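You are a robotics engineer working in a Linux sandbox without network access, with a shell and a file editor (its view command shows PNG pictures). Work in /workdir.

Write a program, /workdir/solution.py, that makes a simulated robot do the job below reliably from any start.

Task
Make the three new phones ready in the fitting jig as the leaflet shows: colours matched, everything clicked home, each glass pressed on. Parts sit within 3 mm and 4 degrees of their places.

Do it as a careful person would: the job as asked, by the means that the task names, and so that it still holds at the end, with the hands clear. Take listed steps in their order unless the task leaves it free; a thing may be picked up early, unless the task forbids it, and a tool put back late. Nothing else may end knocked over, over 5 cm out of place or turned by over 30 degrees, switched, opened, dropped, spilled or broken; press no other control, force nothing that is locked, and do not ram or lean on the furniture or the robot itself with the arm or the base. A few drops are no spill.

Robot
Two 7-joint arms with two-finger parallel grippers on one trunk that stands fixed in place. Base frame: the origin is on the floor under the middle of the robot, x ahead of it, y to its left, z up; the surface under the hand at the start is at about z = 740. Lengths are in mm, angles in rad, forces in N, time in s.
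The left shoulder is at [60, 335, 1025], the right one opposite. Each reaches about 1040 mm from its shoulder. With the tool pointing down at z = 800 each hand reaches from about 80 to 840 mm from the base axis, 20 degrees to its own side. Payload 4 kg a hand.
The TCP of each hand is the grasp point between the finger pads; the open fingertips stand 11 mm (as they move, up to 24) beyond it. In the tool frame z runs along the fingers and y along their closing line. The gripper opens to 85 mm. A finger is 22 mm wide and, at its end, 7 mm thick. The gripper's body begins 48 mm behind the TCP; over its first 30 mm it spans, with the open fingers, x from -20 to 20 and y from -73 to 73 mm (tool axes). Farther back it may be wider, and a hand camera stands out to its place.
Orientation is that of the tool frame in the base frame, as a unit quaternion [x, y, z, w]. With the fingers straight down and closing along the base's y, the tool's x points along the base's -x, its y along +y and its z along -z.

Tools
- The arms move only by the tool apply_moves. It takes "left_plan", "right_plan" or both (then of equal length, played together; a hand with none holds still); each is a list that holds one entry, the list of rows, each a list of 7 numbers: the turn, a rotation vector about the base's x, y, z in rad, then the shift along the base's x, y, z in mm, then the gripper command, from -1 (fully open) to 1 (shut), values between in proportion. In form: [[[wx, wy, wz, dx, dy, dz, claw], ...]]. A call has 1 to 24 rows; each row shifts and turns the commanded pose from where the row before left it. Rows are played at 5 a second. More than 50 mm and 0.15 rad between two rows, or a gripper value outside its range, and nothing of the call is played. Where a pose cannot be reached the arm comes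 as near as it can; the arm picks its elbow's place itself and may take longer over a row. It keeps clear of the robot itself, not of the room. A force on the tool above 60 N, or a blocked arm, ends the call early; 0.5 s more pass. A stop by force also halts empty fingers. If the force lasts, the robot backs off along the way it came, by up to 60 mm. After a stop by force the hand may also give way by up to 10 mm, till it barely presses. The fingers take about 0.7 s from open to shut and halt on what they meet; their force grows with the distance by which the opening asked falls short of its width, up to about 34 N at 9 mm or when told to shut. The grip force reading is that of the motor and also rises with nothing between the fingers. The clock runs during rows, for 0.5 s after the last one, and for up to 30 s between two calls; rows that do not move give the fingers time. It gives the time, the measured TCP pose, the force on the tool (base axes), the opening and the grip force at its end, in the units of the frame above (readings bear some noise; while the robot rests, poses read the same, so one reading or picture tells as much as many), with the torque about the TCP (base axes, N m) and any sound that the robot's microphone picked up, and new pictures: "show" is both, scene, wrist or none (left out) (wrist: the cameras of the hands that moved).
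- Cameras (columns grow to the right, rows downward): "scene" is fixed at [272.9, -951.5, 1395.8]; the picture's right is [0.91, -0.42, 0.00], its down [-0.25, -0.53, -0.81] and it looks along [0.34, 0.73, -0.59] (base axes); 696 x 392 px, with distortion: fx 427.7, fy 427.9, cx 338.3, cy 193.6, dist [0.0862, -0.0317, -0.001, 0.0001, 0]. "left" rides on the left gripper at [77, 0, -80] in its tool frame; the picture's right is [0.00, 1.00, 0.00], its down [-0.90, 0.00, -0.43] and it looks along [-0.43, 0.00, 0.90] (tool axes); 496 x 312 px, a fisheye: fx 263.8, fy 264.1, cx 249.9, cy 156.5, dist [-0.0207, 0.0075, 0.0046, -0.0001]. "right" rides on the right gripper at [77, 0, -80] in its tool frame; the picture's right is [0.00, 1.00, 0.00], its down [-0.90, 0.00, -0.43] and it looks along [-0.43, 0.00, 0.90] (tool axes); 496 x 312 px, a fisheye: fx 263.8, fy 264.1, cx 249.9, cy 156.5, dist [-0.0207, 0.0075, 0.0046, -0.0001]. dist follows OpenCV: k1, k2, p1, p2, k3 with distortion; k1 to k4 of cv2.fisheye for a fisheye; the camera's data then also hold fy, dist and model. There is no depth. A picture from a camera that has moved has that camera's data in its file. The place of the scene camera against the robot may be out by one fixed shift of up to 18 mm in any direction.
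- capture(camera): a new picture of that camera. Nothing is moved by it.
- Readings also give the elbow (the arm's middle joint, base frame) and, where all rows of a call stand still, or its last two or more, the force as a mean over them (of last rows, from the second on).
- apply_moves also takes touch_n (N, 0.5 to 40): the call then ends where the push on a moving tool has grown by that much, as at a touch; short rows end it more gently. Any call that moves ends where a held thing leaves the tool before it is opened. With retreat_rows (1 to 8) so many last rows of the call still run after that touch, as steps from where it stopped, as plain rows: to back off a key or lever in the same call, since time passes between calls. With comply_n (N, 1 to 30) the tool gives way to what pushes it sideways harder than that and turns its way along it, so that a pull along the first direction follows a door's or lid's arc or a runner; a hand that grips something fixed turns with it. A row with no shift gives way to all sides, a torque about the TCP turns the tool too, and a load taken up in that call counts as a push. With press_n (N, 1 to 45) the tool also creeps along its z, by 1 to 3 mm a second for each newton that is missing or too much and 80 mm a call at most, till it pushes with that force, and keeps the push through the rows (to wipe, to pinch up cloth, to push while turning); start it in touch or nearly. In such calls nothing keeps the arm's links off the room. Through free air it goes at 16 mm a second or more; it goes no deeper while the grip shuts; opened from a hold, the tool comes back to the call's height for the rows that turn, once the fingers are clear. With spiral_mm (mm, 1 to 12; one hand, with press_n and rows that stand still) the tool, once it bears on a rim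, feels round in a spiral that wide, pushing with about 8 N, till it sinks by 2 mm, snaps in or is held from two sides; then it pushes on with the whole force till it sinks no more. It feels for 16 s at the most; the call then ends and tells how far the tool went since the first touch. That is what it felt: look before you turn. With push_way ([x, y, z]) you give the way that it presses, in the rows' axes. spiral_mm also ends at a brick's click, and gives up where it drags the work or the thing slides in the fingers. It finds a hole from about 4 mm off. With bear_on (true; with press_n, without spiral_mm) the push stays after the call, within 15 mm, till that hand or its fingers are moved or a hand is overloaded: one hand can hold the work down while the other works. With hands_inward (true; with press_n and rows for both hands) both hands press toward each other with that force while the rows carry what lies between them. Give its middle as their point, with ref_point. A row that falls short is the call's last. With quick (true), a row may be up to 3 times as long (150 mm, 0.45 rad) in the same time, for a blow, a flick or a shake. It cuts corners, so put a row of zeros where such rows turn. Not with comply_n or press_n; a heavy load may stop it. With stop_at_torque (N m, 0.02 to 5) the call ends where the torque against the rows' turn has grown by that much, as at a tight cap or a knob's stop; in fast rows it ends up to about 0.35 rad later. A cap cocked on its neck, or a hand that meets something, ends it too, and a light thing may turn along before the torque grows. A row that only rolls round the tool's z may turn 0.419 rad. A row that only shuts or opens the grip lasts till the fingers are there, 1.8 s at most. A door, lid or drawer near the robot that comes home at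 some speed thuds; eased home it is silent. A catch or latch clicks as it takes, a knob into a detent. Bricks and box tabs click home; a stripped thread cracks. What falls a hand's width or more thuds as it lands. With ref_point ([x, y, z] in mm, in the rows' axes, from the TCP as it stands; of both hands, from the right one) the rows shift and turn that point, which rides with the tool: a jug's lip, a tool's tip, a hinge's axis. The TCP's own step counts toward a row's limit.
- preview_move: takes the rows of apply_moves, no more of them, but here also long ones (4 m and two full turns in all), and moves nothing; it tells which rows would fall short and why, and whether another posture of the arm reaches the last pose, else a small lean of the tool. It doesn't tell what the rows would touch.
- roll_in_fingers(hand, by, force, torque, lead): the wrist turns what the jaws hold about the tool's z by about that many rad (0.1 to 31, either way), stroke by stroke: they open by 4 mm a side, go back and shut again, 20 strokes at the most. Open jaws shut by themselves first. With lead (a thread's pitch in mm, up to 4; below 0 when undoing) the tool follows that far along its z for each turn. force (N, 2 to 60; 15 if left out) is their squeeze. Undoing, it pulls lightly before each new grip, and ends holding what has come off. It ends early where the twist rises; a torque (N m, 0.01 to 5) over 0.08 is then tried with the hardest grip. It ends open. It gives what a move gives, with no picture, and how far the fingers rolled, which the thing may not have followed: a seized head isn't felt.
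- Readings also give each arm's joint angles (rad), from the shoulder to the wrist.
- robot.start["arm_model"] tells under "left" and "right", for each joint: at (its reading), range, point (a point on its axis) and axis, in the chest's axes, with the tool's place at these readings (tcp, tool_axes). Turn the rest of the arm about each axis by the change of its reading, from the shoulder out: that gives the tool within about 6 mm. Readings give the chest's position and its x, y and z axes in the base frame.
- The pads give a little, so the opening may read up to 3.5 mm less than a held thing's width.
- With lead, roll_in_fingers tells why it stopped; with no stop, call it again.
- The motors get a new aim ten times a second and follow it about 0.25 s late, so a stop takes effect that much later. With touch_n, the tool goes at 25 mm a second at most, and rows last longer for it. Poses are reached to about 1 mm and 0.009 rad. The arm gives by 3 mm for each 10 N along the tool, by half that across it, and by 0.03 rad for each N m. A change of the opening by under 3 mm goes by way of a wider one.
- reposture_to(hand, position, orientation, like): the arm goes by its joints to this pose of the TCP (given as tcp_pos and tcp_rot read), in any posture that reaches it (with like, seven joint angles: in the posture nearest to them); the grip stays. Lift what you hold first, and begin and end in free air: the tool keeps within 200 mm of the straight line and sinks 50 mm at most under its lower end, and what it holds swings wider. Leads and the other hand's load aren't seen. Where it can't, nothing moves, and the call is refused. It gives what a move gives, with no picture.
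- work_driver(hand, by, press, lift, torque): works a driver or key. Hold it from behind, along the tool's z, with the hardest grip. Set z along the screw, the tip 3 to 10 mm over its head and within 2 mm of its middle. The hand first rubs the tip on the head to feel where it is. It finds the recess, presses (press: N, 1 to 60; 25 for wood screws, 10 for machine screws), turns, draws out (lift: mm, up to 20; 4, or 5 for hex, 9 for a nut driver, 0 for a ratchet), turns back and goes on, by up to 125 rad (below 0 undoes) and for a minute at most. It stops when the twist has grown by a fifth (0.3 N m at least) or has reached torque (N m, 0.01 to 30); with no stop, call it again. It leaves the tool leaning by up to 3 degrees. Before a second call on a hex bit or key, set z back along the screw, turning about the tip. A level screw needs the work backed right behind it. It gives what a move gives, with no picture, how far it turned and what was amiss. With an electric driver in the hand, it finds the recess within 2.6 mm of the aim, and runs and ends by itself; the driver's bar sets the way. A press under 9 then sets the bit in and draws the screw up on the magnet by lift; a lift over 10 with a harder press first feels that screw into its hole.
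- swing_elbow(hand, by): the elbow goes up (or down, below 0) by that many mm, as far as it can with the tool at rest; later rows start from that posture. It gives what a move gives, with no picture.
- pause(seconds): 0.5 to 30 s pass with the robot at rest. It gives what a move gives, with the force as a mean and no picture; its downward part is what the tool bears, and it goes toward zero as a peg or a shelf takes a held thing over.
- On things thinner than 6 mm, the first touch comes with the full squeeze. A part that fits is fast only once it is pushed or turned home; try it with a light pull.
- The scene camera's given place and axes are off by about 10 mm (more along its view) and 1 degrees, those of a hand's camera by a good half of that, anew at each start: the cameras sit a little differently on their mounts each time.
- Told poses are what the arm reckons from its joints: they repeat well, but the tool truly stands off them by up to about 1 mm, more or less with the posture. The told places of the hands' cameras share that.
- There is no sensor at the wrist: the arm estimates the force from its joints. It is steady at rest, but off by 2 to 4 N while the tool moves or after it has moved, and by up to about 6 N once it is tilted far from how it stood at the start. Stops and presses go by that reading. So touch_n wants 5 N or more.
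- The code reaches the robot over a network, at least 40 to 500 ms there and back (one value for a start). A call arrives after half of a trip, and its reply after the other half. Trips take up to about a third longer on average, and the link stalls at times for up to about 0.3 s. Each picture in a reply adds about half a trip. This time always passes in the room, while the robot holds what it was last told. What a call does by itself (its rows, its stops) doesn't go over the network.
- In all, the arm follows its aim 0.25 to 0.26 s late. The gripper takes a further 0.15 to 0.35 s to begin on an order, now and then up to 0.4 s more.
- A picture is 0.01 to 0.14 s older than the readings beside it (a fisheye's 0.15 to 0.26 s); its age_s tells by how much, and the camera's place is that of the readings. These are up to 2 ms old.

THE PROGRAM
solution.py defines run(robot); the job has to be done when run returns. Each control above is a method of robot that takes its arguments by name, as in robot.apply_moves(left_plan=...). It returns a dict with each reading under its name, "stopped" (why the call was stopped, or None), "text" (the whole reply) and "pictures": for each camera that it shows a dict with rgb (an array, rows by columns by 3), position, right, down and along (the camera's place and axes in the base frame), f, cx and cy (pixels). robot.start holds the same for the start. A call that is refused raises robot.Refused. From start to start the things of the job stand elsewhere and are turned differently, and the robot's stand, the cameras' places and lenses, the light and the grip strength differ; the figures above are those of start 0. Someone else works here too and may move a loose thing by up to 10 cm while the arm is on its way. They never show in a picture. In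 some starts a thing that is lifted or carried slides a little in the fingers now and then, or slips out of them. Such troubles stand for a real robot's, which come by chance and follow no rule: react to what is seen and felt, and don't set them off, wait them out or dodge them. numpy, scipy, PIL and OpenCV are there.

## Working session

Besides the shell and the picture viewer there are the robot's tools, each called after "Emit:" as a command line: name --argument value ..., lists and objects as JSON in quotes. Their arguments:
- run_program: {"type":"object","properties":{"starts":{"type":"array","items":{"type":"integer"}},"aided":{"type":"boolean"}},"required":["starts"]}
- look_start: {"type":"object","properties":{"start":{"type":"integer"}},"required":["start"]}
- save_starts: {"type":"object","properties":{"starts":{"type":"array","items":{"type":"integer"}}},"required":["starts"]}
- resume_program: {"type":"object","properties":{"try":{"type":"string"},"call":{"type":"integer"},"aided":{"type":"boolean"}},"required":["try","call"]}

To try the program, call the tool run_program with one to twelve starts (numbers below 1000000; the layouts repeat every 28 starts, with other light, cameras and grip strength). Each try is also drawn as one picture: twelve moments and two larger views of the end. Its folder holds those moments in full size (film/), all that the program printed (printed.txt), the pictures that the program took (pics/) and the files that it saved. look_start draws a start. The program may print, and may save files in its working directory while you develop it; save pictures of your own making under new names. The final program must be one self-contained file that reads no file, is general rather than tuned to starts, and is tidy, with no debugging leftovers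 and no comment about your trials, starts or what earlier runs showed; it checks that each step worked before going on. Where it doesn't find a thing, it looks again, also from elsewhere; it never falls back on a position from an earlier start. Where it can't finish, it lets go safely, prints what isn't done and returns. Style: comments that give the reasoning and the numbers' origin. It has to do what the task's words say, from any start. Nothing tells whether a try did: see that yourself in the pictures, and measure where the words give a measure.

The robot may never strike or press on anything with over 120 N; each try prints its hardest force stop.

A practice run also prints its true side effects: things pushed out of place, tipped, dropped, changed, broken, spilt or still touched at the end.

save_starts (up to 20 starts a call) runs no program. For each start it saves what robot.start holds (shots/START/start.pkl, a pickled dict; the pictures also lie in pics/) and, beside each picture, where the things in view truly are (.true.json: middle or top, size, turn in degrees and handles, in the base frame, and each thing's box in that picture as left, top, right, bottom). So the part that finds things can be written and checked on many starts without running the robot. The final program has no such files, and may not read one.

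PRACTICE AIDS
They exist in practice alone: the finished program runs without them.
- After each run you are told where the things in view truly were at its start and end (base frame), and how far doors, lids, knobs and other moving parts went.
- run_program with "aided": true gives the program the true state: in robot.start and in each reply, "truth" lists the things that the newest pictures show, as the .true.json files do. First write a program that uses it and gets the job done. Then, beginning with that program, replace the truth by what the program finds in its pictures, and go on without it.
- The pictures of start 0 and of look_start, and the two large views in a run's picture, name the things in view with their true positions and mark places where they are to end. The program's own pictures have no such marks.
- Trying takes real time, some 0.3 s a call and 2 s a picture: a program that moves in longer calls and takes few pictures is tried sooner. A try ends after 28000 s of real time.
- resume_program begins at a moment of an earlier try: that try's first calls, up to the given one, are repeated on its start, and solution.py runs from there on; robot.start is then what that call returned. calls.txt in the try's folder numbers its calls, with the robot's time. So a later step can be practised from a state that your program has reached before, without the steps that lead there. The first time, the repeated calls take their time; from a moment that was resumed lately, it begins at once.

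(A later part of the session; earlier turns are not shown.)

```bash
cd /workdir && cat src/a_base.py src/b_hand.py
```

```text
"""Make three phones ready in the fitting jig, in the order of the leaflet.

The leaflet's steps: cases into the bays of their colour (eyelet away from the
robot), phones into the cases, bumpers onto the phones, glasses into the bumpers,
and each strap's button into the eyelet of the case of its colour.

Everything is found with the hand cameras, whose mounts are first calibrated on
the jig. Each part is looked at right before it is gripped, again in the fingers
before it is set down, and once more after it has been let go.

Lengths are in mm, angles in rad, forces in N. Sizes of things were measured in
close pictures and by touch; those of the robot come from its description.
"""
import re
from dataclasses import dataclass, replace
from functools import cache, cached_property
from itertools import permutations, product

import cv2
import numpy as np
from scipy.spatial.transform import Rotation

TABLE = 740.0
X, Y, Z = np.eye(3)


class Setback(Exception):
    """A step did not work out; the caller looks again and tries anew."""


class FellShort(Setback):
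    """A hand did not get to its goal, though nothing stopped it."""


# ---------------------------------------------------------------- geometry

def unit(v):
    return v / np.maximum(np.linalg.norm(v, axis=-1, keepdims=True), 1e-9)


def turn(vector):
    return Rotation.from_rotvec(vector).as_matrix()


def wrap(angle):
    return (angle + np.pi) % (2 * np.pi) - np.pi


def ramp(value, zero, one):
    return np.clip((value - zero) / (one - zero), 0, 1).astype(np.float32)


def heading(angle):
    return np.array([np.cos(angle), np.sin(angle), 0.0])


def swing(a, b):
    """The shortest rotation vector that takes direction a to direction b."""
    return unit(np.cross(a, b)) * angle_between(a, b)


def angle_between(a, b):
    return float(np.arctan2(np.linalg.norm(np.cross(a, b)), a @ b))


def flat_distance(a, b):
    return np.linalg.norm((np.asarray(a) - b)[..., :2], axis=-1)


@dataclass
class Pose:
    """A frame: its origin p and its axes, the columns of R. Both may be arrays of many."""
    p: np.ndarray
    R: np.ndarray

    @staticmethod
    def level(x, y, z, yaw=0.0):
        return Pose(np.array([x, y, z], float), turn(Z * yaw))

    def __matmul__(self, other):
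        return Pose((self.R @ other.p[..., None])[..., 0] + self.p, self.R @ other.R)

    def __getitem__(self, index):
        return Pose(self.p[index], self.R[index])

    def place(self, points):
        return np.asarray(points, float) @ self.R.T + self.p

    def local(self, points):
        return (np.asarray(points, float) - self.p) @ self.R

    def inverse(self):
        return Pose(-self.p @ self.R, self.R.T)

    def shifted(self, by):
        return Pose(self.p + by, self.R)

    def raised(self, by):
        return self.shifted(Z * by)

    def varied(self, six):
        """Shifted (mm) and turned (mrad) along its own axes."""
        return self @ Pose(np.asarray(six[:3], float), turn(np.asarray(six[3:6]) / 1000))

    def reversed(self):
        return Pose(self.p, self.R @ turn(Z * np.pi))

    @property
    def yaw(self):
        return float(np.arctan2(self.R[1, 0], self.R[0, 0]))

    @property
    def tilt(self):
        return angle_between(Z, self.R[:, 2])


def rounded_outline(length, width, radius, step):
    """Points about `step` apart round a rounded rectangle, and their outward normals."""
    a, b = length / 2 - radius, width / 2 - radius
    points, normals = [], []
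    for k, corner in enumerate([(a, b), (-a, b), (-a, -b), (a, -b)]):
        corner = np.array([*corner, 0.0])
        count = max(1, round(radius * np.pi / 2 / step))
        for t in (np.arange(count) + 0.5) / count:
            normals.append(heading((k + t) * np.pi / 2))
            points.append(corner + radius * normals[-1])
        side = 2 * (b if k % 2 else a)
        count = round(side / step)
        for t in (np.arange(count) + 0.5) / max(count, 1):
            normals.append(heading((k + 1) * np.pi / 2))
            points.append(corner + radius * normals[-1] + t * side * heading((k + 2) * np.pi / 2))
    return np.array(points), np.array(normals)


# ---------------------------------------------------------------- the hands

DOWN = np.diag([-1.0, 1.0, -1.0])      # fingers down, closing along y, camera toward the robot
CAMERA_IN_TOOL = np.array([77.0, 0.0, -80.0])
OPEN = 85.0
REST = np.zeros(6)                     # a row that stands still
FINGER_HALF = 11.0
# Link lengths, from the joint axes in the arm's model. Stretched, the first two make 735;
# the arm stops a little before that, and its force estimate needs a bent elbow.
UPPER_ARM, FOREARM, WRIST_TO_TCP = 421.0, 314.5, 309.5
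WRIST_SPAN = (300.0, 712.0)
WRIST_BEND = 1.95                      # the sixth joint ends at 2.04
WRIST_ROLL = 3.35                      # the last joint ends at 3.05; the elbow's swing adds to it
POSTURE = [-0.6, 0.45, -0.3, 1.5, 0.1, 1.2, 2.8]    # either arm's joints at its side: elbow up, hand down
LEAFLET_HALF, LEAFLET_LEAN = 210.0, 0.54            # half its width; how far it leans back per mm up


def tip_reach(opening):
    """How far the fingertips stand beyond the TCP; they swing out as they shut."""
    return float(np.interp(opening, [0, 14, 28, 40, 50, 62, 75, 85],
                           [23.9, 24.2, 23.6, 22.4, 20.8, 18.2, 14.6, 11.0]))


@cache
def hand_hull(opening):
    """Points round the fingers, the gripper's body, the wrist and the camera, in the tool frame."""
    inner, tip = opening / 2, tip_reach(opening)
    corners = [(x, y, z) for x in np.linspace(-FINGER_HALF, FINGER_HALF, 7)
               for y, z in ((inner, tip), (inner + 3.5, tip), (inner + 7, tip), (inner + 14, tip - 12))]
    corners += [(x * end, y, z) for end in (1, -1)
                for x, y, z in ((18, inner + 32, tip - 45), (20, 73, -48), (40, 73, -80), (48, 48, -130), (50, 50, -220))]
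    corners += [(98, 25, -65), (65, 25, -60)]
    return np.array([(x, y * side, z) for x, y, z in corners for side in (1, -1)], float)


@cache
def hand_sweep(opening, width):
    """The same for all the room that the fingers take up as they shut."""
    return np.concatenate([hand_hull(stage) for stage in (opening, (opening + width) / 2, width)])


def tool_axes(yaw, lean=(0.0, 0.0, 0.0)):
    return turn(lean) @ turn(Z * yaw) @ DOWN


def yaw_and_lean(axes):
    """The inverse of tool_axes."""
    lean = swing(-Z, axes[:, 2])
    upright = turn(-lean) @ axes @ DOWN
    return float(np.arctan2(upright[1, 0], upright[0, 0])), lean


class Ear:
    """Notes the joints that are made: a part snaps as it goes home, and pops if it comes off."""

    def __init__(self):
        self.sounds = []

    def note(self, reply):
        heard = "".join(line for line in reply["text"].splitlines() if line.startswith("heard"))
        self.sounds += re.findall("snap|pop", heard)
        return reply

    @property
    def joints(self):
        return self.sounds.count("snap") - self.sounds.count("pop")


class Hand:
    """One arm. It keeps the commanded pose, since every row counts on from that."""

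    def __init__(self, robot, side, ear):
        self.robot, self.side, self.ear = robot, side, ear
        self.sign = 1 if side == "left" else -1
        self.shoulder = np.array([60.0, 335.0 * self.sign, 1025.0])
        self.reading = robot.start
        self.mount = np.zeros(6)       # the camera's offset from its told place, mm and mrad
        self.white = None              # the table's colour as this camera shows it
        self.leaflet = None            # the middle of the leaflet's foot, once that is known
        self.jig = None                # the jig as this arm reckons it; its own errors cancel
        self.opening = OPEN
        self.load = None               # what the fingers hold
        self.resync()

    # -- readings

    @property
    def pose(self):
        return Pose(np.array(self.reading[f"{self.side}_tcp_pos"], float),
                    Rotation.from_quat(self.reading[f"{self.side}_tcp_rot"]).as_matrix())

    @property
    def width(self):
        return float(self.reading[f"{self.side}_gripper_width"])

    @property
    def force(self):
        return np.array(self.reading[f"{self.side}_wrist_force"], float)

    @property
    def joints(self):
        return self.reading[f"{self.side}_joint angles"]

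    @property
    def tangled(self):
        """Whether the shoulder or the wrist has flipped over, into a posture that soon runs into a joint's end."""
        _, shoulder, swivel, _, twist, bend, _ = self.joints
        return shoulder < 0 or abs(swivel) > 1.8 or abs(twist) > 2.7 or bend < 0

    def resync(self):
        """Take the measured pose for the commanded one; true in free air only."""
        self.aim = self.pose
        rough = self.middle_yaw(self.aim) - self.sign * self.joints[6]
        self.yaw = rough + wrap(yaw_and_lean(self.aim.R)[0] - rough)    # whole turns included

    def look(self):
        return View(self.ear.note(self.robot.capture(camera=self.side))["pictures"][self.side], self)

    # -- what the arm can reach

    def bearing(self, point):
        return float(np.arctan2(*(point - self.shoulder)[1::-1]))

    def wrist(self, pose):
        """With the elbow up: the distance from shoulder to wrist, and the wrist's bend, roll and twist."""
        axis = pose.R[..., 2]
        span = pose.p - WRIST_TO_TCP * axis - self.shoulder
        length = np.linalg.norm(span, axis=-1, keepdims=True)
        along = (UPPER_ARM ** 2 - FOREARM ** 2 + length ** 2) / (2 * length)
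        up = unit(Z - span * span[..., 2:] / length ** 2)
        forearm = unit(span - span / length * along - up * np.sqrt(np.maximum(UPPER_ARM ** 2 - along ** 2, 0)))
        hinge = unit(np.cross(forearm, axis))
        bend, twist = (np.arccos(np.clip((a * b).sum(-1), -1, 1))
                       for a, b in ((forearm, axis), (hinge, unit(np.cross(Z, span)))))
        x, y, _ = np.moveaxis((hinge[..., None, :] @ pose.R)[..., 0, :], -1, 0)
        return length[..., 0], bend, np.arctan2(-self.sign * x, -y), twist

    def strain(self, pose):
        """A cost that grows toward the arm's limits, and is endless out of its reach."""
        length, bend, roll, twist = self.wrist(pose)
        # Near zero bend the wrist's joints line up and would have to spin round; past it they flip.
        fine = (WRIST_SPAN[0] < length) & (length < WRIST_SPAN[1]) & (0.3 < bend) & (bend < WRIST_BEND) & (twist < 2.3)
        cost = (ramp(length, 690, 712) ** 2 + ramp(bend, 0.55, 0.3) ** 2 + 0.7 * ramp(abs(roll), 2.9, np.pi)
                + 4 * ramp(twist, 1.3, 2.3))
        return np.where(fine, 0.7 * cost, np.inf)

    def leaflet_gap(self, pose, opening):
        """The room left between the hand and the leaflet."""
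        if self.leaflet is None:
            return np.inf
        x, y, z = self.leaflet.local(pose.place(hand_hull(opening))).T
        return np.maximum((LEAFLET_LEAN * z - x) / np.hypot(1, LEAFLET_LEAN), abs(y) - LEAFLET_HALF).min()

    def drawn_in(self, pose):
        """The pose, moved toward the shoulder till it is in reach and off the leaflet."""
        inward = -heading(self.bearing(pose.p))
        while ((self.wrist(pose)[0] > WRIST_SPAN[1] - 1 or self.leaflet_gap(pose, self.opening) < 10)
               and flat_distance(pose.p, self.shoulder) > 300):
            pose = pose.shifted(3 * inward)
        return pose

    def leaning_out(self, pose):
        """The pose, leaning about the TCP as far as it takes to reach it."""
        about = np.cross(heading(self.bearing(pose.p)), Z)
        for _ in range(10):
            if self.wrist(pose)[0] > WRIST_SPAN[1] - 1:
                pose = Pose(pose.p, turn(0.03 * about) @ pose.R)
        return self.drawn_in(pose)

    def middle_yaw(self, pose):
        """The yaw at which, in that place and with that lean, the last joint is in the middle of its range."""
        middle = self.bearing(pose.p) + self.sign * np.pi
        return middle + wrap(yaw_and_lean(pose.R)[0] + self.sign * self.wrist(pose)[2] - middle)

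    def wound_yaw(self, pose):
        """The pose's yaw, with as many whole turns as keep the last joint in its range."""
        yaw, middle = yaw_and_lean(pose.R)[0], self.middle_yaw(pose)
        return yaw if abs(yaw - middle) < WRIST_ROLL else middle + wrap(yaw - middle)

    def easy_yaw(self, point):
        """The yaw nearest to zero that leaves the last joint short of its end."""
        return self.sign * max(0.0, self.sign * self.bearing(point) + 0.15)

    # -- moves

    def play(self, rows, **options):
        """Play rows of (turn, shift) with the present opening, 24 to a call."""
        claw = 1 - 2 * self.opening / OPEN
        for first in range(0, len(rows), 24):
            plan = [[*map(float, row), claw] for row in rows[first:first + 24]]
            self.reading = self.ear.note(self.robot.apply_moves(**{f"{self.side}_plan": [plan]}, **options))
            if self.reading["stopped"]:
                break
        return self.reading["stopped"]

    def way_to(self, goal, step, yaw=None):
        """Poses from the commanded one to goal, and the last one's yaw; yaw and lean change evenly."""
        near = self.yaw if yaw is None else yaw
        yaw = near + wrap(yaw_and_lean(goal.R)[0] - near)
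        lean_from, lean_to = yaw_and_lean(self.aim.R)[1], yaw_and_lean(goal.R)[1]
        turning = np.hypot(yaw - self.yaw, np.linalg.norm(lean_to - lean_from))
        count = int(np.ceil(max(np.linalg.norm(goal.p - self.aim.p) / step, turning / 0.125, 1)))
        return [Pose(self.aim.p + t * (goal.p - self.aim.p),
                     tool_axes(self.yaw + t * (yaw - self.yaw), lean_from + t * (lean_to - lean_from)))
                for t in np.arange(1, count + 1) / count], yaw

    def rows_to(self, goal, step, yaw=None):
        poses, self.yaw = self.way_to(goal, step, yaw)
        rows = [[*Rotation.from_matrix(after.R @ before.R.T).as_rotvec(), *(after.p - before.p)]
                for before, after in zip([self.aim] + poses, poses)]
        self.aim = goal
        return rows

    def glide(self, rows):
        """Play rows through free air, and check that the hand got there."""
        stopped = self.play(rows)
        miss = self.aim.inverse() @ self.pose
        self.resync()
        if stopped:
            raise Setback(f"the {self.side} hand was stopped on its way ({stopped})")
        if np.linalg.norm(miss.p) > 5 or Rotation.from_matrix(miss.R).magnitude() > 0.04:
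            raise FellShort(f"the {self.side} hand fell short of its goal")

    def move(self, goal, step=45.0):
        """A short straight move."""
        self.glide(self.rows_to(goal, step) + [REST])

    def home_in(self, goal):
        """The same, and then once more to take up the 1 mm or so that the arm lags by."""
        self.move(goal, 20.0)
        self.move(goal)

    def route(self, goal, height):
        """Rows that go up to `height` if the hand is lower, across while it turns, and down to the goal.

        The arm follows 0.25 s late, so it rests for a row at each corner.
        """
        rows, yaw = [], self.wound_yaw(goal)
        if self.aim.p[2] < height - 5:
            rows += self.rows_to(self.drawn_in(self.aim.raised(height - self.aim.p[2])), 30) + [REST]
        above = self.drawn_in(goal.raised(height - goal.p[2])) if goal.p[2] < height - 5 else goal
        if min(self.leaflet_gap(pose, self.opening) for pose in self.way_to(above, 20, yaw)[0]) < 5:
            # Turning, the camera sweeps a circle of 100 mm; that is done well before the leaflet.
            for pose, its_yaw in ((self.aim, None), (above, yaw)):
                rows += self.rows_to(pose.shifted(X * min(self.leaflet.p[0] - 120 - pose.p[0], 0)), 45, its_yaw) + [REST]
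        rows += self.rows_to(above, 45, yaw) + [REST]
        if above is not goal:
            rows += self.rows_to(goal, 30) + [REST]
        return rows

    def travel(self, goal, height):
        """Take that route; where a joint comes to its end on it, once more from a fresh posture."""
        if self.tangled:
            self.untangle()
        try:
            self.glide(self.route(goal, height))
        except FellShort:
            self.untangle()
            self.glide(self.route(goal, height))

    def untangle(self):
        """Rise well clear, and go to the side by the joints, into the usual posture."""
        if abs(self.joints[6]) > 2.9:      # with the last joint at its end the hand could hardly rise
            self.play([[*(-0.1 * np.sign(self.joints[6]) * self.sign * self.pose.R[:, 2]), 0, 0, 0]] * 3)
            self.resync()
        if self.aim.p[2] < 930:
            self.play(self.rows_to(self.drawn_in(self.aim.raised(940 - self.aim.p[2])), 30) + [REST])
        self.reading = self.ear.note(self.robot.reposture_to(
            hand=self.side, position=self.parked.p.tolist(), like=POSTURE,
            orientation=Rotation.from_matrix(self.parked.R).as_quat().tolist()))
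        self.resync()

    def set_opening(self, opening):
        self.opening = opening
        self.play([REST])
        return self.width

    def descend(self, goal, touch=6.0, step=1.5):
        """Creep to goal till something is touched. Gives how much of the way was left."""
        way = unit(goal.p - self.aim.p)
        if self.play(self.rows_to(goal, step), touch_n=touch):
            self.aim = goal.shifted(way * ((self.pose.p - goal.p) @ way))
        return float((goal.p - self.pose.p) @ way)

    def press(self, force, rows=5, **options):
        """Push down, then take the push off, lest the fingers jump as they open. Lift next.

        Pressing straight down, the arm also pushes outward with a third of the force, so it is
        aimed inward by as much. It gives by 0.6 mm a newton.
        """
        way = unit(-Z - heading(self.bearing(self.pose.p)) / 3)
        self.play([REST] * rows, press_n=force, push_way=way.tolist(), **options)
        push = self.force[2]
        if push > 6:
            self.play([[0, 0, 0, *(-0.6 * (push - 3) * way / 3)]] * 3 + [REST])

    def lift(self, by):
        """Straight up from wherever a press or a stop has left the hand."""
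        count = int(np.ceil(by / 15))
        rows = [[0, 0, 0, 0, 0, by / count]] * count + [REST]
        stopped = self.play(rows)
        if stopped and self.load is None:      # what both fingertips have pushed on counts as held
            stopped = self.play(rows)
        self.resync()
        if stopped:
            raise Setback(f"the {self.side} hand was stopped as it rose ({stopped})")

    @property
    def parked(self):
        """Out to its own side, clear of the other arm's work, and so far out that the upper arm is not upright."""
        spot = np.array([450.0, 600.0 * self.sign, 1000.0])
        return Pose(spot, tool_axes(self.easy_yaw(spot)))

    def park(self):
        if np.linalg.norm(self.aim.p - self.parked.p) > 10:
            self.travel(self.parked, 900.0)

    def view_pose(self, target, height, back=0.3, aside=0.0, yaw=None):
        """A pose with the camera `height` over target, and back * height short of it.

        With the fingers straight down the camera looks 0.44 rad ahead, and what lies
        between -0.15 and 0.6 rad is clear of the fingers. For far things the tool leans.
        """
        yaw = self.easy_yaw(target) if yaw is None else yaw
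        outward = heading(self.bearing(target))
        for lean in (0.0, 0.08, 0.16, 0.24):
            camera = target + height * (Z - back * heading(yaw) + aside * heading(yaw + np.pi / 2) - lean * outward)
            axes = tool_axes(yaw, lean * np.cross(outward, Z))
            pose = Pose(camera - axes @ CAMERA_IN_TOOL, axes)
            if self.strain(pose) < np.inf:
                break
        return self.drawn_in(pose)
```

```bash
cd /workdir && cat src/i_straps.py
```

```text
# ---------------------------------------------------------------- the straps
# The straps lie anywhere, also in the cases and on the jig, and their buttons may be tipped
# over. So each button is first stood in the strap holder behind its bay, strap away from the
# jig. That clears the way, and leaves a short move to the eyelet for the leaflet's last step.

BUTTON_WIDTH = 2 * BUTTON_RADIUS
BUTTON_SLACKS = (14.0, 7.0)            # how much wider the fingers come down: as a rule, and at least
BITE = 3.5                             # the grip's middle: this far from an end, and inside the tips
CORD_ROOT = np.array([(x, y, -3.0) for x in (8, 12) for y in (-3.5, 3.5)])
# A hole takes a pin from about 1 mm off. The pads centre a button across them, not along them.
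HOPS = [(0, 0), (-1.8, 0), (1.8, 0), (0, 1.8), (0, -1.8), (-3.4, 0), (3.4, 0),
        *product((-1.8, 1.8), repeat=2), (-5, 0), (5, 0), *product((-3.4, 3.4), (-1.8, 1.8))]
BESIDE = 150.0                         # from hand to hand when both work; a gripper's body is 146 wide
PROPPED, LYING = 0.9, 1.2              # a button's tilt on its pin and rim; beyond the second it is on its side
STRAP_ASIDE = 0.9                      # within this of straight ahead, a strap misses the jig and the next hole


def button_grips(button):
    """All ways to grip a button by its top or, at a cost, its foot: the tool's poses in its frame, and the costs."""
    level = np.cross(button.R[:, 2], Z) @ button.R     # the closing line that is level is among them
    spins = np.arctan2(-level[0], level[1]) + np.arange(24) * np.pi / 12
    foot, spin, pitch, along = np.array(list(product((0, 1), spins, np.arange(-14, 15) * 0.13, (-8.5, -6.5, -4, 0, 4, 6.5, 8.5)))).T
    axes = turn(spin[:, None] * Z) @ turn((pitch + np.pi * foot)[:, None] * Y) @ DOWN
    tip, middles = tip_reach(BUTTON_WIDTH), ((BUTTON_HALF - BITE) * (1 - 2 * foot))[:, None] * Z
    grips = Pose(middles - axes[..., 0] * along[:, None] - axes[..., 2] * (tip - BITE), axes)
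    roots = CORD_ROOT
    if LYING < button.tilt < np.pi - LYING:            # on its side it rolls, so the cord may be anywhere round it
        roots = np.concatenate([CORD_ROOT @ turn(Z * k * np.pi / 4) for k in range(8)])
    x, y, z = ((roots - grips.p[:, None]) @ axes).transpose(2, 0, 1)
    on_cord = np.minimum(np.minimum(FINGER_HALF + 3 - abs(x), tip + 3 - z), abs(y) - 5).max(1).clip(0)
    return grips, 0.5 * on_cord ** 2 + 0.5 * (along / 6.5) ** 2 + 2 * foot


def cord_in_way(strap, tools, opening):
    """The cost of the cord that the fingers would come down on, taken to be as high as its root.

    Each of its points stands for 3 mm of it. The fingers push a short stretch aside; a long one stops them.
    """
    distance = flat_distance(strap.cord, strap.pose.p)
    cord = strap.cord[(distance > BUTTON_RADIUS + 2) & (distance < 40)] * [1, 1, 0]
    cord = cord + max(strap.pose.place(CORD_ROOT[:2])[:, 2].mean(), TABLE + 3) * Z
    x, y, z = ((cord - tools.p[:, None]) @ tools.R).transpose(2, 0, 1)
    count = ((abs(x) < FINGER_HALF) & (abs(abs(y) - opening / 2 - 3) < 4) & (z < tip_reach(opening) + 1)).sum(1)
    return np.where(count > 5, np.inf, 0.3 * count ** 2)


def stances(headings, tilts):
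    """A button's axes for all these ways of its strap and of leaning; with heading and lean."""
    leans = [tilt * heading(k * np.pi / 4) for tilt in tilts for k in range(8 if tilt else 1)]
    way, lean = map(np.array, zip(*product(headings, leans)))
    return turn(lean) @ turn(way[:, None] * Z), way, np.linalg.norm(lean, axis=1)


def pinned(mouth, axes, tilt):
    """Poses of a button with its pin in a hole; leaning, its rim keeps it a little higher."""
    return Pose(mouth + (BUTTON_RADIUS * np.sin(tilt) - 4)[:, None] * Z + (BUTTON_HALF + 4) * axes[..., 2], axes)


def in_holder(room, hand, colour):
    """Poses for a button in the holder, and their costs. A pin 0.14 askew still slides in."""
    axes, way, tilt = stances(wrap(np.arange(24) * np.pi / 12), (0, 0.14))
    # With its strap the wrong way it takes a second go to turn it.
    cost = np.where(abs(way) < STRAP_ASIDE - 0.2, (way / 0.6) ** 2, 6) + (tilt / 0.14) ** 2
    return pinned(room.hole(hand, colour), axes, tilt), cost


def in_eyelet(room, hand, colour):
    """The same for its case's eyelet; the strap must not come to lie on the phone."""
    axes, way, tilt = stances(np.arange(-5, 6) * np.pi / 12, (0, 0.06, 0.14))
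    return pinned(room.eyelet(hand, colour) + Z, axes, tilt), (way / 0.6) ** 2 + (tilt / 0.08) ** 2


def on_table(spot):
    """The same for the table: propped on its pin and its rim if may be, with the strap not under it.

    The next grip then leans with the button, best to the side or away from the robot. Off its
    head a button topples below 2.35.
    """
    axes, way, tilt = stances(wrap(np.arange(24) * np.pi / 12), (PROPPED, 1.25, np.pi / 2, 1.8, 2.05))
    height = BUTTON_HALF * abs(np.cos(tilt)) + np.maximum(PIN * np.cos(tilt) + PIN_RADIUS * np.sin(tilt),
                                                          BUTTON_RADIUS * np.sin(tilt))
    cost = (2 * np.maximum(-axes[:, 0, 2], 0) + 8 * np.maximum(-axes[:, 2, 0], 0)
            + 20 * (tilt > LYING) + 10 * ramp(tilt, 1.6, 2.1))
    return Pose(spot + height[:, None] * Z, axes), cost


def burden(hand, tools, buttons, most):
    """The cost of the tool's lean and the arm's strain; endless if the fingers would reach under the button."""
    lean = np.arccos(np.clip(-tools.R[..., 2, 2], -1, 1))
    tips = tools.p[..., 2] + tools.R[..., 2, 2] * tip_reach(BUTTON_WIDTH) - abs(tools.R[..., 2, :2]) @ [FINGER_HALF, BUTTON_WIDTH]
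    return np.where((lean < most) & (tips > buttons.p[..., 2] - BUTTON_HALF - 2), (lean / 0.4) ** 2, np.inf) + hand.strain(tools)


def hindrance(hand, tool, opening, boxes, width=BUTTON_WIDTH):
    """The cost of what stands round the hand."""
    cost = crowding(tool.place(hand_sweep(opening, width)), boxes)
    return cost if cost < np.inf and hand.leaflet_gap(tool, opening) > 5 else np.inf


def cheapest_goal(hand, grips, costs, goals, opening, boxes, bound=np.inf):
    """The best pair of a grip and a goal, if it costs less than `bound`: cost, the grip's index, goal."""
    poses, goal_cost = goals
    ends = poses[None] @ grips[:, None]
    total = costs[:, None] + goal_cost + burden(hand, ends, poses, 0.95)
    best = (bound, None, None)
    for k, g in zip(*np.unravel_index(np.argsort(total, axis=None)[:800], total.shape)):
        if total[k, g] >= best[0]:
            break
        cost = total[k, g] + hindrance(hand, ends[k, g], opening, boxes)
        if cost < best[0]:
            best = (cost, k, poses[g])
    return best


def snag(room, strap):
    """Where along the leaflet's foot a cord may run in under it, or None.

    A button 97 or more from the foot, as in the holder, is too far off for its cord to do that.
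    """
    x, y, _ = room.hand.leaflet.local(strap.cord).T
    caught = (x > -15) & (abs(y) < LEAFLET_HALF)
    near = strap.pose is None or room.hand.leaflet.local(strap.pose.p)[0] > -97
    return float(np.median(y[caught])) if near and caught.any() else None


def takers(room, strap):
    """The hands that may take a strap. At a snag, the other one needs room on the leaflet beside it."""
    y = snag(room, strap)
    return [hand for hand in room.hands if y is None or BESIDE - hand.sign * y < LEAFLET_HALF - 15]


def plan_button(room, colour, goals_for):
    """The best Hold for taking a button to one of goals_for(hand), and that goal; or None."""
    strap = room.straps[colour]
    boxes = room.obstacles(but=strap)
    grips, grip_cost = button_grips(strap.pose)
    tools = strap.pose @ grips
    best, plan = np.inf, None
    for (tight, slack), hand in product(enumerate(BUTTON_SLACKS), takers(room, strap)):
        opening, goals = BUTTON_WIDTH + slack, goals_for(hand)
        costs = (grip_cost + burden(hand, tools, strap.pose, 0.65) + cord_in_way(strap, tools, opening)
                 + 1.5 * tight + 0.5 * (hand is not room.hand))
        for k in np.flatnonzero(costs < best):
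            costs[k] += hindrance(hand, tools[k], opening, boxes)
        for some in np.array_split(np.argsort(costs), 100):    # the cheap grips first, a hundred at a time
            if costs[some[0]] < best:
                best, k, goal = cheapest_goal(hand, grips[some], costs[some], goals, opening, boxes, best)
                if goal is not None:
                    plan = Hold(hand, tools[some[k]], grips[some[k]], strap, BUTTON_WIDTH, opening), goal
    return plan


def button_hints(room, colour):
    """Places to look for a button, from the likeliest to a new survey of the table."""
    strap = room.straps[colour]
    if strap.pose is not None:
        yield strap.pose.p
        hand = room.hand
        hand.travel(hand.view_pose(strap.pose.p, 270, 0.35), CARRY)
        yield from (thickest for thickest, _ in room.strap_patches(hand.look(), colour, strap.pose.p, (170, 170))[:2])
        room.look_round()
    patches = [thickest for thickest, _ in room.strap_patches(room.survey, colour, *FIELD)]
    # In or on the case of its own colour, a strap hardly shows in the survey.
    cases = [thing.pose.p for thing in room.loose if thing.part.feature == colour]
    yield from patches[:1] + cases + patches[1:4]
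    room.look_round()
    yield from (thickest for thickest, _ in room.strap_patches(room.survey, colour, *FIELD)[:3])


def views_round(hand, point):
    """Three close pictures, far enough apart to tell height and lean."""
    hand.set_opening(OPEN)
    views = []
    for back, aside in ((0.35, 0.45), (0.35, -0.45), (0.05, 0.0)):
        hand.travel(hand.view_pose(np.array([*point[:2], TABLE + 12]), 145, back, aside), 800 if views else CARRY)
        views.append(hand.look())
    return views


def locate_button(room, colour):
    """Find a strap's button and its cord in close pictures."""
    strap = room.straps[colour]
    for near in button_hints(room, colour):
        for _ in range(2):
            views = views_round(room.hand_near(near), near)
            avoid = [room.eyelet(room.hand, colour) - 5 * Z]
            for case in [thing for thing in room.loose if thing.part.feature == colour]:
                if flat_distance(case.pose.p, near) < 130:
                    find_again(room, case, views[2])
                avoid += [way.place(Case.EYELET - 2 * Z) for way in (case.pose, case.pose.reversed())]
            pose, score = find_button(views, colour, near, 75, avoid)
            if score < 0.3:
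                break
            if flat_distance(pose.p, near) < 40:
                strap.pose = pose
                patches = room.strap_patches(Survey(views), colour, pose.p, (100, 100))
                strap.cord = np.concatenate([pose.p[None], *(points for _, points in patches[:2])])
                return
            near = pose.p              # at the pictures' edge: look at it squarely
    for _, strap.cord in room.strap_patches(room.survey, colour, *FIELD)[:1]:
        pull_by_cord(room, strap)
    raise Setback(f"the {strap.name} was not found")


def steady_leaflet(hand, y):
    """Set the shut fingers on the leaflet's face, low down, and leave them bearing on it."""
    spot = hand.leaflet.place([30 * LEAFLET_LEAN - 7, y, 30])
    outward = heading(hand.bearing(spot))

    def tool(lean):
        axes = tool_axes(hand.bearing(spot) + np.pi, lean * np.cross(outward, Z))    # camera on the upper side
        return Pose(spot - tip_reach(0) * axes[:, 2], axes)

    goal = min(map(tool, (0.75, 0.65, 0.55, 0.85)), key=hand.strain)
    hand.set_opening(0.0)
    hand.travel(goal.shifted(20 * Z - 40 * goal.R[:, 2]), 900.0)
    hand.move(goal.raised(20), 15.0)
    hand.descend(goal.raised(-20), touch=5, step=2.0)
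    # Nearly straight down, so that it stands the firmer without being pushed away.
    hand.play([REST] * 8, press_n=20.0, push_way=[0.2, 0.0, -0.98], bear_on=True)


def lift_strap(room, hold):
    """Lift a gripped strap just clear.

    A cord under the leaflet jams there and would drag it along. So the other hand steadies the
    leaflet while the cord is drawn out, which takes up to 8 N.
    """
    hand, y = hold.hand, snag(room, hold.thing)
    hand.load, hold.thing.missed = hold, 0
    hand.lift(14 if y is None else 8)
    if hand.force[2] < -18:            # held fast, those 8 mm alone would make 27 N
        let_go(hold)
        raise Setback(f"the fingers had caught something fixed with the {hold.thing.colour} strap")
    if y is None:
        return
    helper = room.other(hand)
    try:
        steady_leaflet(helper, y + BESIDE * helper.sign)
        hand.move(hand.aim.raised(22), 4.0)
        gap = -hand.leaflet.local(hand.aim.place(tip_reach(0) * Z))[0]
        hand.move(hand.aim.shifted(min(gap - 112, 0) * heading(hand.leaflet.yaw)), 3.0)
    finally:
        helper.lift(60)
        helper.park()


def release_button(room, hold):
    """Let go with the fingers as wide as there is room for; its springy cord, pressing on a
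    pad, would lever the button out of its hole as they rise."""
    hand, boxes = hold.hand, room.obstacles(but=hold.thing)
    hold.opening = next((wide for wide in (56.0, 44.0) if hindrance(hand, hand.pose, wide, boxes) < np.inf), hold.opening)
    let_go(hold)


def take_button(room, hold):
    """Grip a button and lift it just clear."""
    hand, strap = room.use(hold.hand), hold.thing
    strap.missed += 1
    hand.set_opening(hold.opening)
    hand.travel(hold.tool.raised(18), CARRY)
    # A last look from just above shows whether it has been moved.
    scorer = ButtonView(hand.look(), strap.colour)
    score = polish_button([scorer], strap.pose.p, strap.pose.R[:, 2])[0]
    if scorer.blob(strap.pose.p[None])[0][0] and score < 0.2:
        raise Setback(f"the {strap.name} has moved")
    hand.move(hold.tool.raised(14))
    if hand.descend(hold.tool, touch=6, step=2.0) > 2.5:
        raise Setback(f"the fingers met something over the {strap.name}")
    hand.set_opening(0.0)
    if not hold.firm:
        raise Setback(f"the fingers missed the {strap.name}")
    lift_strap(room, hold)


def carry_button(hold, goal):
    """High enough for the 75 mm strap to hang free; then down beyond the goal and back to it,
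    so that the strap is drawn out behind the button and not under its pin."""
    hand, tool = hold.hand, goal @ hold.grip
    beyond = tool.shifted(45 * heading(goal.yaw) + 30 * Z)
    hand.travel(hand.leaning_out(beyond), TABLE + 150)
    hand.move(tool.raised(20), 12.0)


def find_hole(room, hold, goal, hops):
    """Lower the pin into its hole.

    Where it lands on the rim, 6 too high, it hops on to the next spot; rubbing round for the
    hole would drag the light holder along. As the button may have slid down in the fingers,
    a spot that is well lower than the others counts too.
    """
    hand, tool = hold.hand, goal @ hold.grip
    heights = {}

    def touch_down(hop):
        spot = tool.shifted(turn(Z * hand.yaw) @ [*hop, 0])
        if heights:
            hand.lift(8)
        hand.home_in(spot.raised(hand.aim.p[2] - spot.p[2] if heights else 14))
        heights[hop] = hand.descend(spot.raised(-2), touch=5, step=1.0) - 2
        if not hold.firm:
            raise Setback(f"the {hold.thing.name} has slipped out")

    for hop in hops:
        touch_down(hop)
        lowest = min(heights, key=heights.get)
        if room.clicked:
            return
        if heights[lowest] < max(3, np.median(list(heights.values())) - 4):
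            if lowest != hop:
                touch_down(lowest)
            return
    raise Setback(f"the pin of the {hold.thing.name} found no hole")


def spare_spot(room, strap):
    """A bare place for a strap on the table before its bay."""
    return room.free_spot(room.hole(room.hand, strap.colour) * [0, 1, 1] + 440 * X, 50, 50, but=strap)


def lay_button_aside(room, hold, goal=None):
    """Lay the held button on the table; without a goal, in the best way that its grip allows."""
    hand, strap = hold.hand, hold.thing
    if goal is None:
        spot = spare_spot(room, strap)
        goal = cheapest_goal(hand, hold.grip[None], np.zeros(1), on_table(spot), hold.opening, room.obstacles(but=strap))[2]
        goal = goal or Pose(spot + 13 * Z, hand.aim.R @ hold.grip.R.T)
    carry_button(hold, goal)
    hand.descend((goal @ hold.grip).raised(-1), touch=5)
    let_go(hold)
    strap.cord = strap.pose.p + np.arange(0, 80, 10)[:, None] * heading(goal.yaw)


def plan_cord(room, strap):
    """The best Hold across a strap's cord, with none of it under the fingers; or None.

    Held well away from its button, the cord hangs straight and the button comes to lie anew.
    """
    boxes, hands, opening = np.array(room.obstacles(but=strap)), takers(room, strap), 26.0
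    best, hold = np.inf, None
    for point, yaw, pitch in product(strap.cord[::2], np.arange(12) * np.pi / 6, (0, -0.25, 0.25)):
        spot = Pose.level(*point[:2], boxes[gaps(point[None] * [1, 1, 0], boxes) < 0, 5].max() + 2, yaw)
        axes = tool_axes(0, -pitch * Y)                # pitched, the fingers' lower corner does the gripping
        grip = Pose(np.array([24 * pitch, 0, FINGER_HALF * abs(pitch)]) - tip_reach(0) * axes[:, 2], axes)
        x, y, _ = abs(spot.local(strap.cord)).T
        cost = (((x < 16) & (abs(y - 17) < 8)).sum() - min(((x < 8) & (y < 4)).sum(), 8)
                + 20 * abs(pitch) + 0.2 * (spot.p[2] - TABLE))
        if strap.pose is not None:
            cost += 10 * ramp(flat_distance(point, strap.pose.p), 35, 10)
        for hand in hands if cost < best else ():
            total = (cost + hand.strain(spot @ grip) + (hand is not room.hand)
                     + hindrance(hand, spot.raised(1) @ grip, opening, boxes, 0.0))
            if total < best:
                best, hold = total, Hold(hand, spot @ grip, grip, strap, 4.0, opening)
    return hold


def pull_by_cord(room, strap):
    """Lift a strap by its cord and lay it on the open table, as its button is hemmed in or hidden."""
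    middle = strap.cord.mean(0)
    hand = room.hand_near(middle)
    hand.set_opening(OPEN)
    hand.travel(hand.view_pose(middle, 190, 0.17), CARRY)
    patches = room.strap_patches(hand.look(), strap.colour, middle, (90, 90))
    strap.cord = patches[0][1] if patches else strap.cord
    hold = plan_cord(room, strap) if patches else None
    if hold is None:
        raise Setback(f"the {strap.colour} strap cannot be gripped where it lies")
    hand = room.use(hold.hand)
    hand.set_opening(hold.opening)
    hand.travel(hold.tool.raised(20), CARRY)
    hand.descend(hold.tool.raised(-12), touch=5)
    hand.move(hand.pose.raised(1))
    hold.width = hand.set_opening(0.0)                 # one strand, two, or the button itself
    if hold.width < 1:
        raise Setback(f"the fingers missed the {strap.colour} strap")
    lift_strap(room, hold)
    lay_button_aside(room, hold, Pose(spare_spot(room, strap) + 8 * Z, hand.aim.R @ hold.grip.R.T))


def is_parked(room, colour):
    """Whether a button stands in its hole with its strap clear of the jig's bays and eyelets."""
    strap = room.straps[colour]
    return (flat_distance(strap.pose.place(-11 * Z), room.hole(room.hand, colour)) < 8 and strap.pose.tilt < 0.4
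            and abs(strap.pose.yaw) < STRAP_ASIDE + 0.5
            and (room.hand.jig.local(strap.cord)[:, 0] < 82).sum() < 4)


def hole_is_free(room, colour):
    hole = room.hole(room.hand, colour)
    return all(flat_distance(strap.cord, hole).min() > 18 for strap in room.straps.values() if strap.colour != colour)


def park_strap(room, colour):
    """Stand a button in the holder, by way of the table if one grip won't do.

    While another strap covers its hole it waits on the table, and False says to come back.
    One that will not stand is left there, out of the way.
    """
    strap = room.straps[colour]
    for moves in range(8):
        locate_button(room, colour)
        if is_parked(room, colour) and not strap.awkward:
            return True
        free = hole_is_free(room, colour)
        hopeful = free and moves < 7 and strap.pose.tilt < LYING and not strap.awkward
        plan = plan_button(room, colour, lambda hand: in_holder(room, hand, colour)) if hopeful else None
        if plan:
            take_button(room, plan[0])
            carry_button(*plan)
            find_hole(room, *plan, HOPS)
            release_button(room, plan[0])
            continue
        spot = spare_spot(room, strap)
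        plan = None if strap.awkward else plan_button(room, colour, lambda hand: on_table(spot))
        if plan is None:
            pull_by_cord(room, strap)
        else:
            take_button(room, plan[0])
            lay_button_aside(room, *plan)
        if not free:
            return False
    return True


def is_pinned(room, colour):
    """Whether a button stands in its case's eyelet."""
    pose, eyelet = room.straps[colour].pose, room.eyelet(room.hand, colour)
    return flat_distance(pose.place(-11 * Z), eyelet) < 3.5 and pose.p[2] < eyelet[2] + BUTTON_HALF + 5


def push_button(room, colour):
    push_on(room, lambda hand: room.eyelet(hand, colour) + [4, 0, 2 * BUTTON_HALF + 1], 0.0, 15.0)


def pin_strap(room, colour):
    """One try at pinning a strap's button into its case's eyelet."""
    strap = room.straps[colour]
    locate_button(room, colour)
    hopeful = strap.pose.tilt < LYING and not strap.awkward
    plan = plan_button(room, colour, lambda hand: in_eyelet(room, hand, colour)) if hopeful else None
    if plan is None:
        park_strap(room, colour)
        raise Setback(f"the {strap.name} had to be set upright first")
    hold, goal = plan
    take_button(room, hold)
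    if flat_distance(strap.pose.p, goal.p) > 90 or strap.pose.tilt > 0.4:
        carry_button(hold, goal)
    else:
        hold.hand.travel((goal @ hold.grip).raised(20), (goal @ hold.grip).p[2] + 20)
    find_hole(room, hold, goal, HOPS[:7])              # farther out it would land beside the eyelet
    if not room.clicked:
        hold.hand.press(13.0)                          # it snaps at about 5 N
    release_button(room, hold)
    locate_button(room, colour)
    if is_pinned(room, colour) and not room.clicked:   # it went in askew, and now stands straight
        push_button(room, colour)
    if not room.clicked:
        raise Setback(f"the {strap.name} did not click home")
    strap.pinned = True
```

```bash
cd /workdir && cat src/j_job.py
```

```text
# ---------------------------------------------------------------- the job

def recover(room):
    """After a setback: rise, lay down what is still held, and note where it is."""
    hand = room.hand
    hold = hand.load
    if hold is None:
        if hand.opening < 60:
            hand.set_opening(min(max(hand.width, hand.opening) + 8, OPEN))
        hand.lift(30)
    elif not hold.firm:
        let_go(hold)
        pose = hold.thing.pose
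        hold.thing.pose = Pose.level(*pose.p[:2], TABLE, pose.yaw)
    else:
        hand.lift(20)
        (put_aside if isinstance(hold.thing, Loose) else lay_button_aside)(room, hold)


def set_down(room):
    """The last resort: lower what is still held where it is, and let go."""
    hand = room.hand
    if hand.load is not None:
        hand.resync()
        hand.descend(hand.aim.raised(TABLE - hand.aim.p[2]), step=4.0)
        let_go(hand.load)


def persist(room, tries, step, *arguments):
    """Try a step till it works. Gives its result, or None when it is given up."""
    setbacks = (Setback, room.hand.robot.Refused)
    for _ in range(tries):
        try:
            return step(room, *arguments) is not False
        except setbacks as why:
            print(f"Setback: {why}.")
        for remedy in (recover, recover, set_down):
            try:
                remedy(room)
                break
            except setbacks as why:
                print(f"Setback while letting go: {why}.")
    return None


def clear_straps(room):
    """Stand all buttons in the holder: first those whose hole is free, and of those the nearest."""
    waiting = list(COLOURS)
    for _ in range(8):
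        if waiting:
            colour = min(waiting, key=lambda colour: (
                not hole_is_free(room, colour), flat_distance(room.straps[colour].cord, room.hole(room.hand, colour)).min()))
            if persist(room, 8, park_strap, colour) is not False:
                waiting.remove(colour)


def mend_joints(room, colour):
    """While something that was heard to come off is still off, press that bay's joints home again."""
    strap = room.straps[colour]
    for part, along in product([part for part in room.seated[colour] if part.snaps][-1:], (0, -35, 35)):
        if room.joint_lost:
            push_part(room, part, colour, along)
    if room.joint_lost and strap.pinned:
        locate_button(room, colour)
        if is_pinned(room, colour):
            push_button(room, colour)
        else:
            strap.pinned = False


def review_glass(room, colour):
    """See that a glass still lies inside its bumper; if two pictures deny it, it counts as loose again."""
    hand = room.hand_near(room.bay(room.hand, colour, Glass).p)
    thing = Loose(Glass(), room.bay(hand, colour, Glass))
    hand.set_opening(OPEN)
    for height, back in ((150, 0.45), (170, 0.2)):
        hand.travel(hand.view_pose(room.bay(hand, colour, Glass).p, height, back), CARRY)
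        view = hand.look()
        if misfit(thing, inside_bumper(room, view, colour), view) < 3:
            return
    room.seated[colour].pop()
    room.loose.append(thing)


def assemble(room):
    """Those of the leaflet's steps that are not done yet, in their order, each for all three bays."""
    for level, colour in product(range(4), COLOURS):
        if len(room.seated[colour]) == level:
            room.begin_step()
            persist(room, 8, fit_part, parts_for(colour)[level], colour)
            persist(room, 2, mend_joints, colour)
    for colour in COLOURS:
        if room.seated[colour] and not room.straps[colour].pinned:
            room.begin_step()
            persist(room, 10, pin_strap, colour)


def faults(room):
    """What is not done, as far as pictures and sounds have told."""
    found = [f"the {part.name} of the {colour} bay is not fitted"
             for colour in COLOURS for part in parts_for(colour)[len(room.seated[colour]):]]
    found += [f"the {strap.name} is not pinned" for strap in room.straps.values() if not strap.pinned]
    return found + ["a part was heard to come off, and did not click home again"] * room.joint_lost


def run(robot):
    room = Room(robot)
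    if persist(room, 3, Room.learn):
        clear_straps(room)
        for _ in range(2):             # the second round makes good what the review finds
            assemble(room)
            for colour in COLOURS:
                persist(room, 2, mend_joints, colour)
                if len(room.seated[colour]) == 4:
                    persist(room, 2, review_glass, colour)
            if not faults(room):
                break
    persist(room, 3, Room.withdraw)
    for fault in faults(room):
        print(f"Not done: {fault}.")
    if not faults(room):
        print("All three phones are ready.")
```

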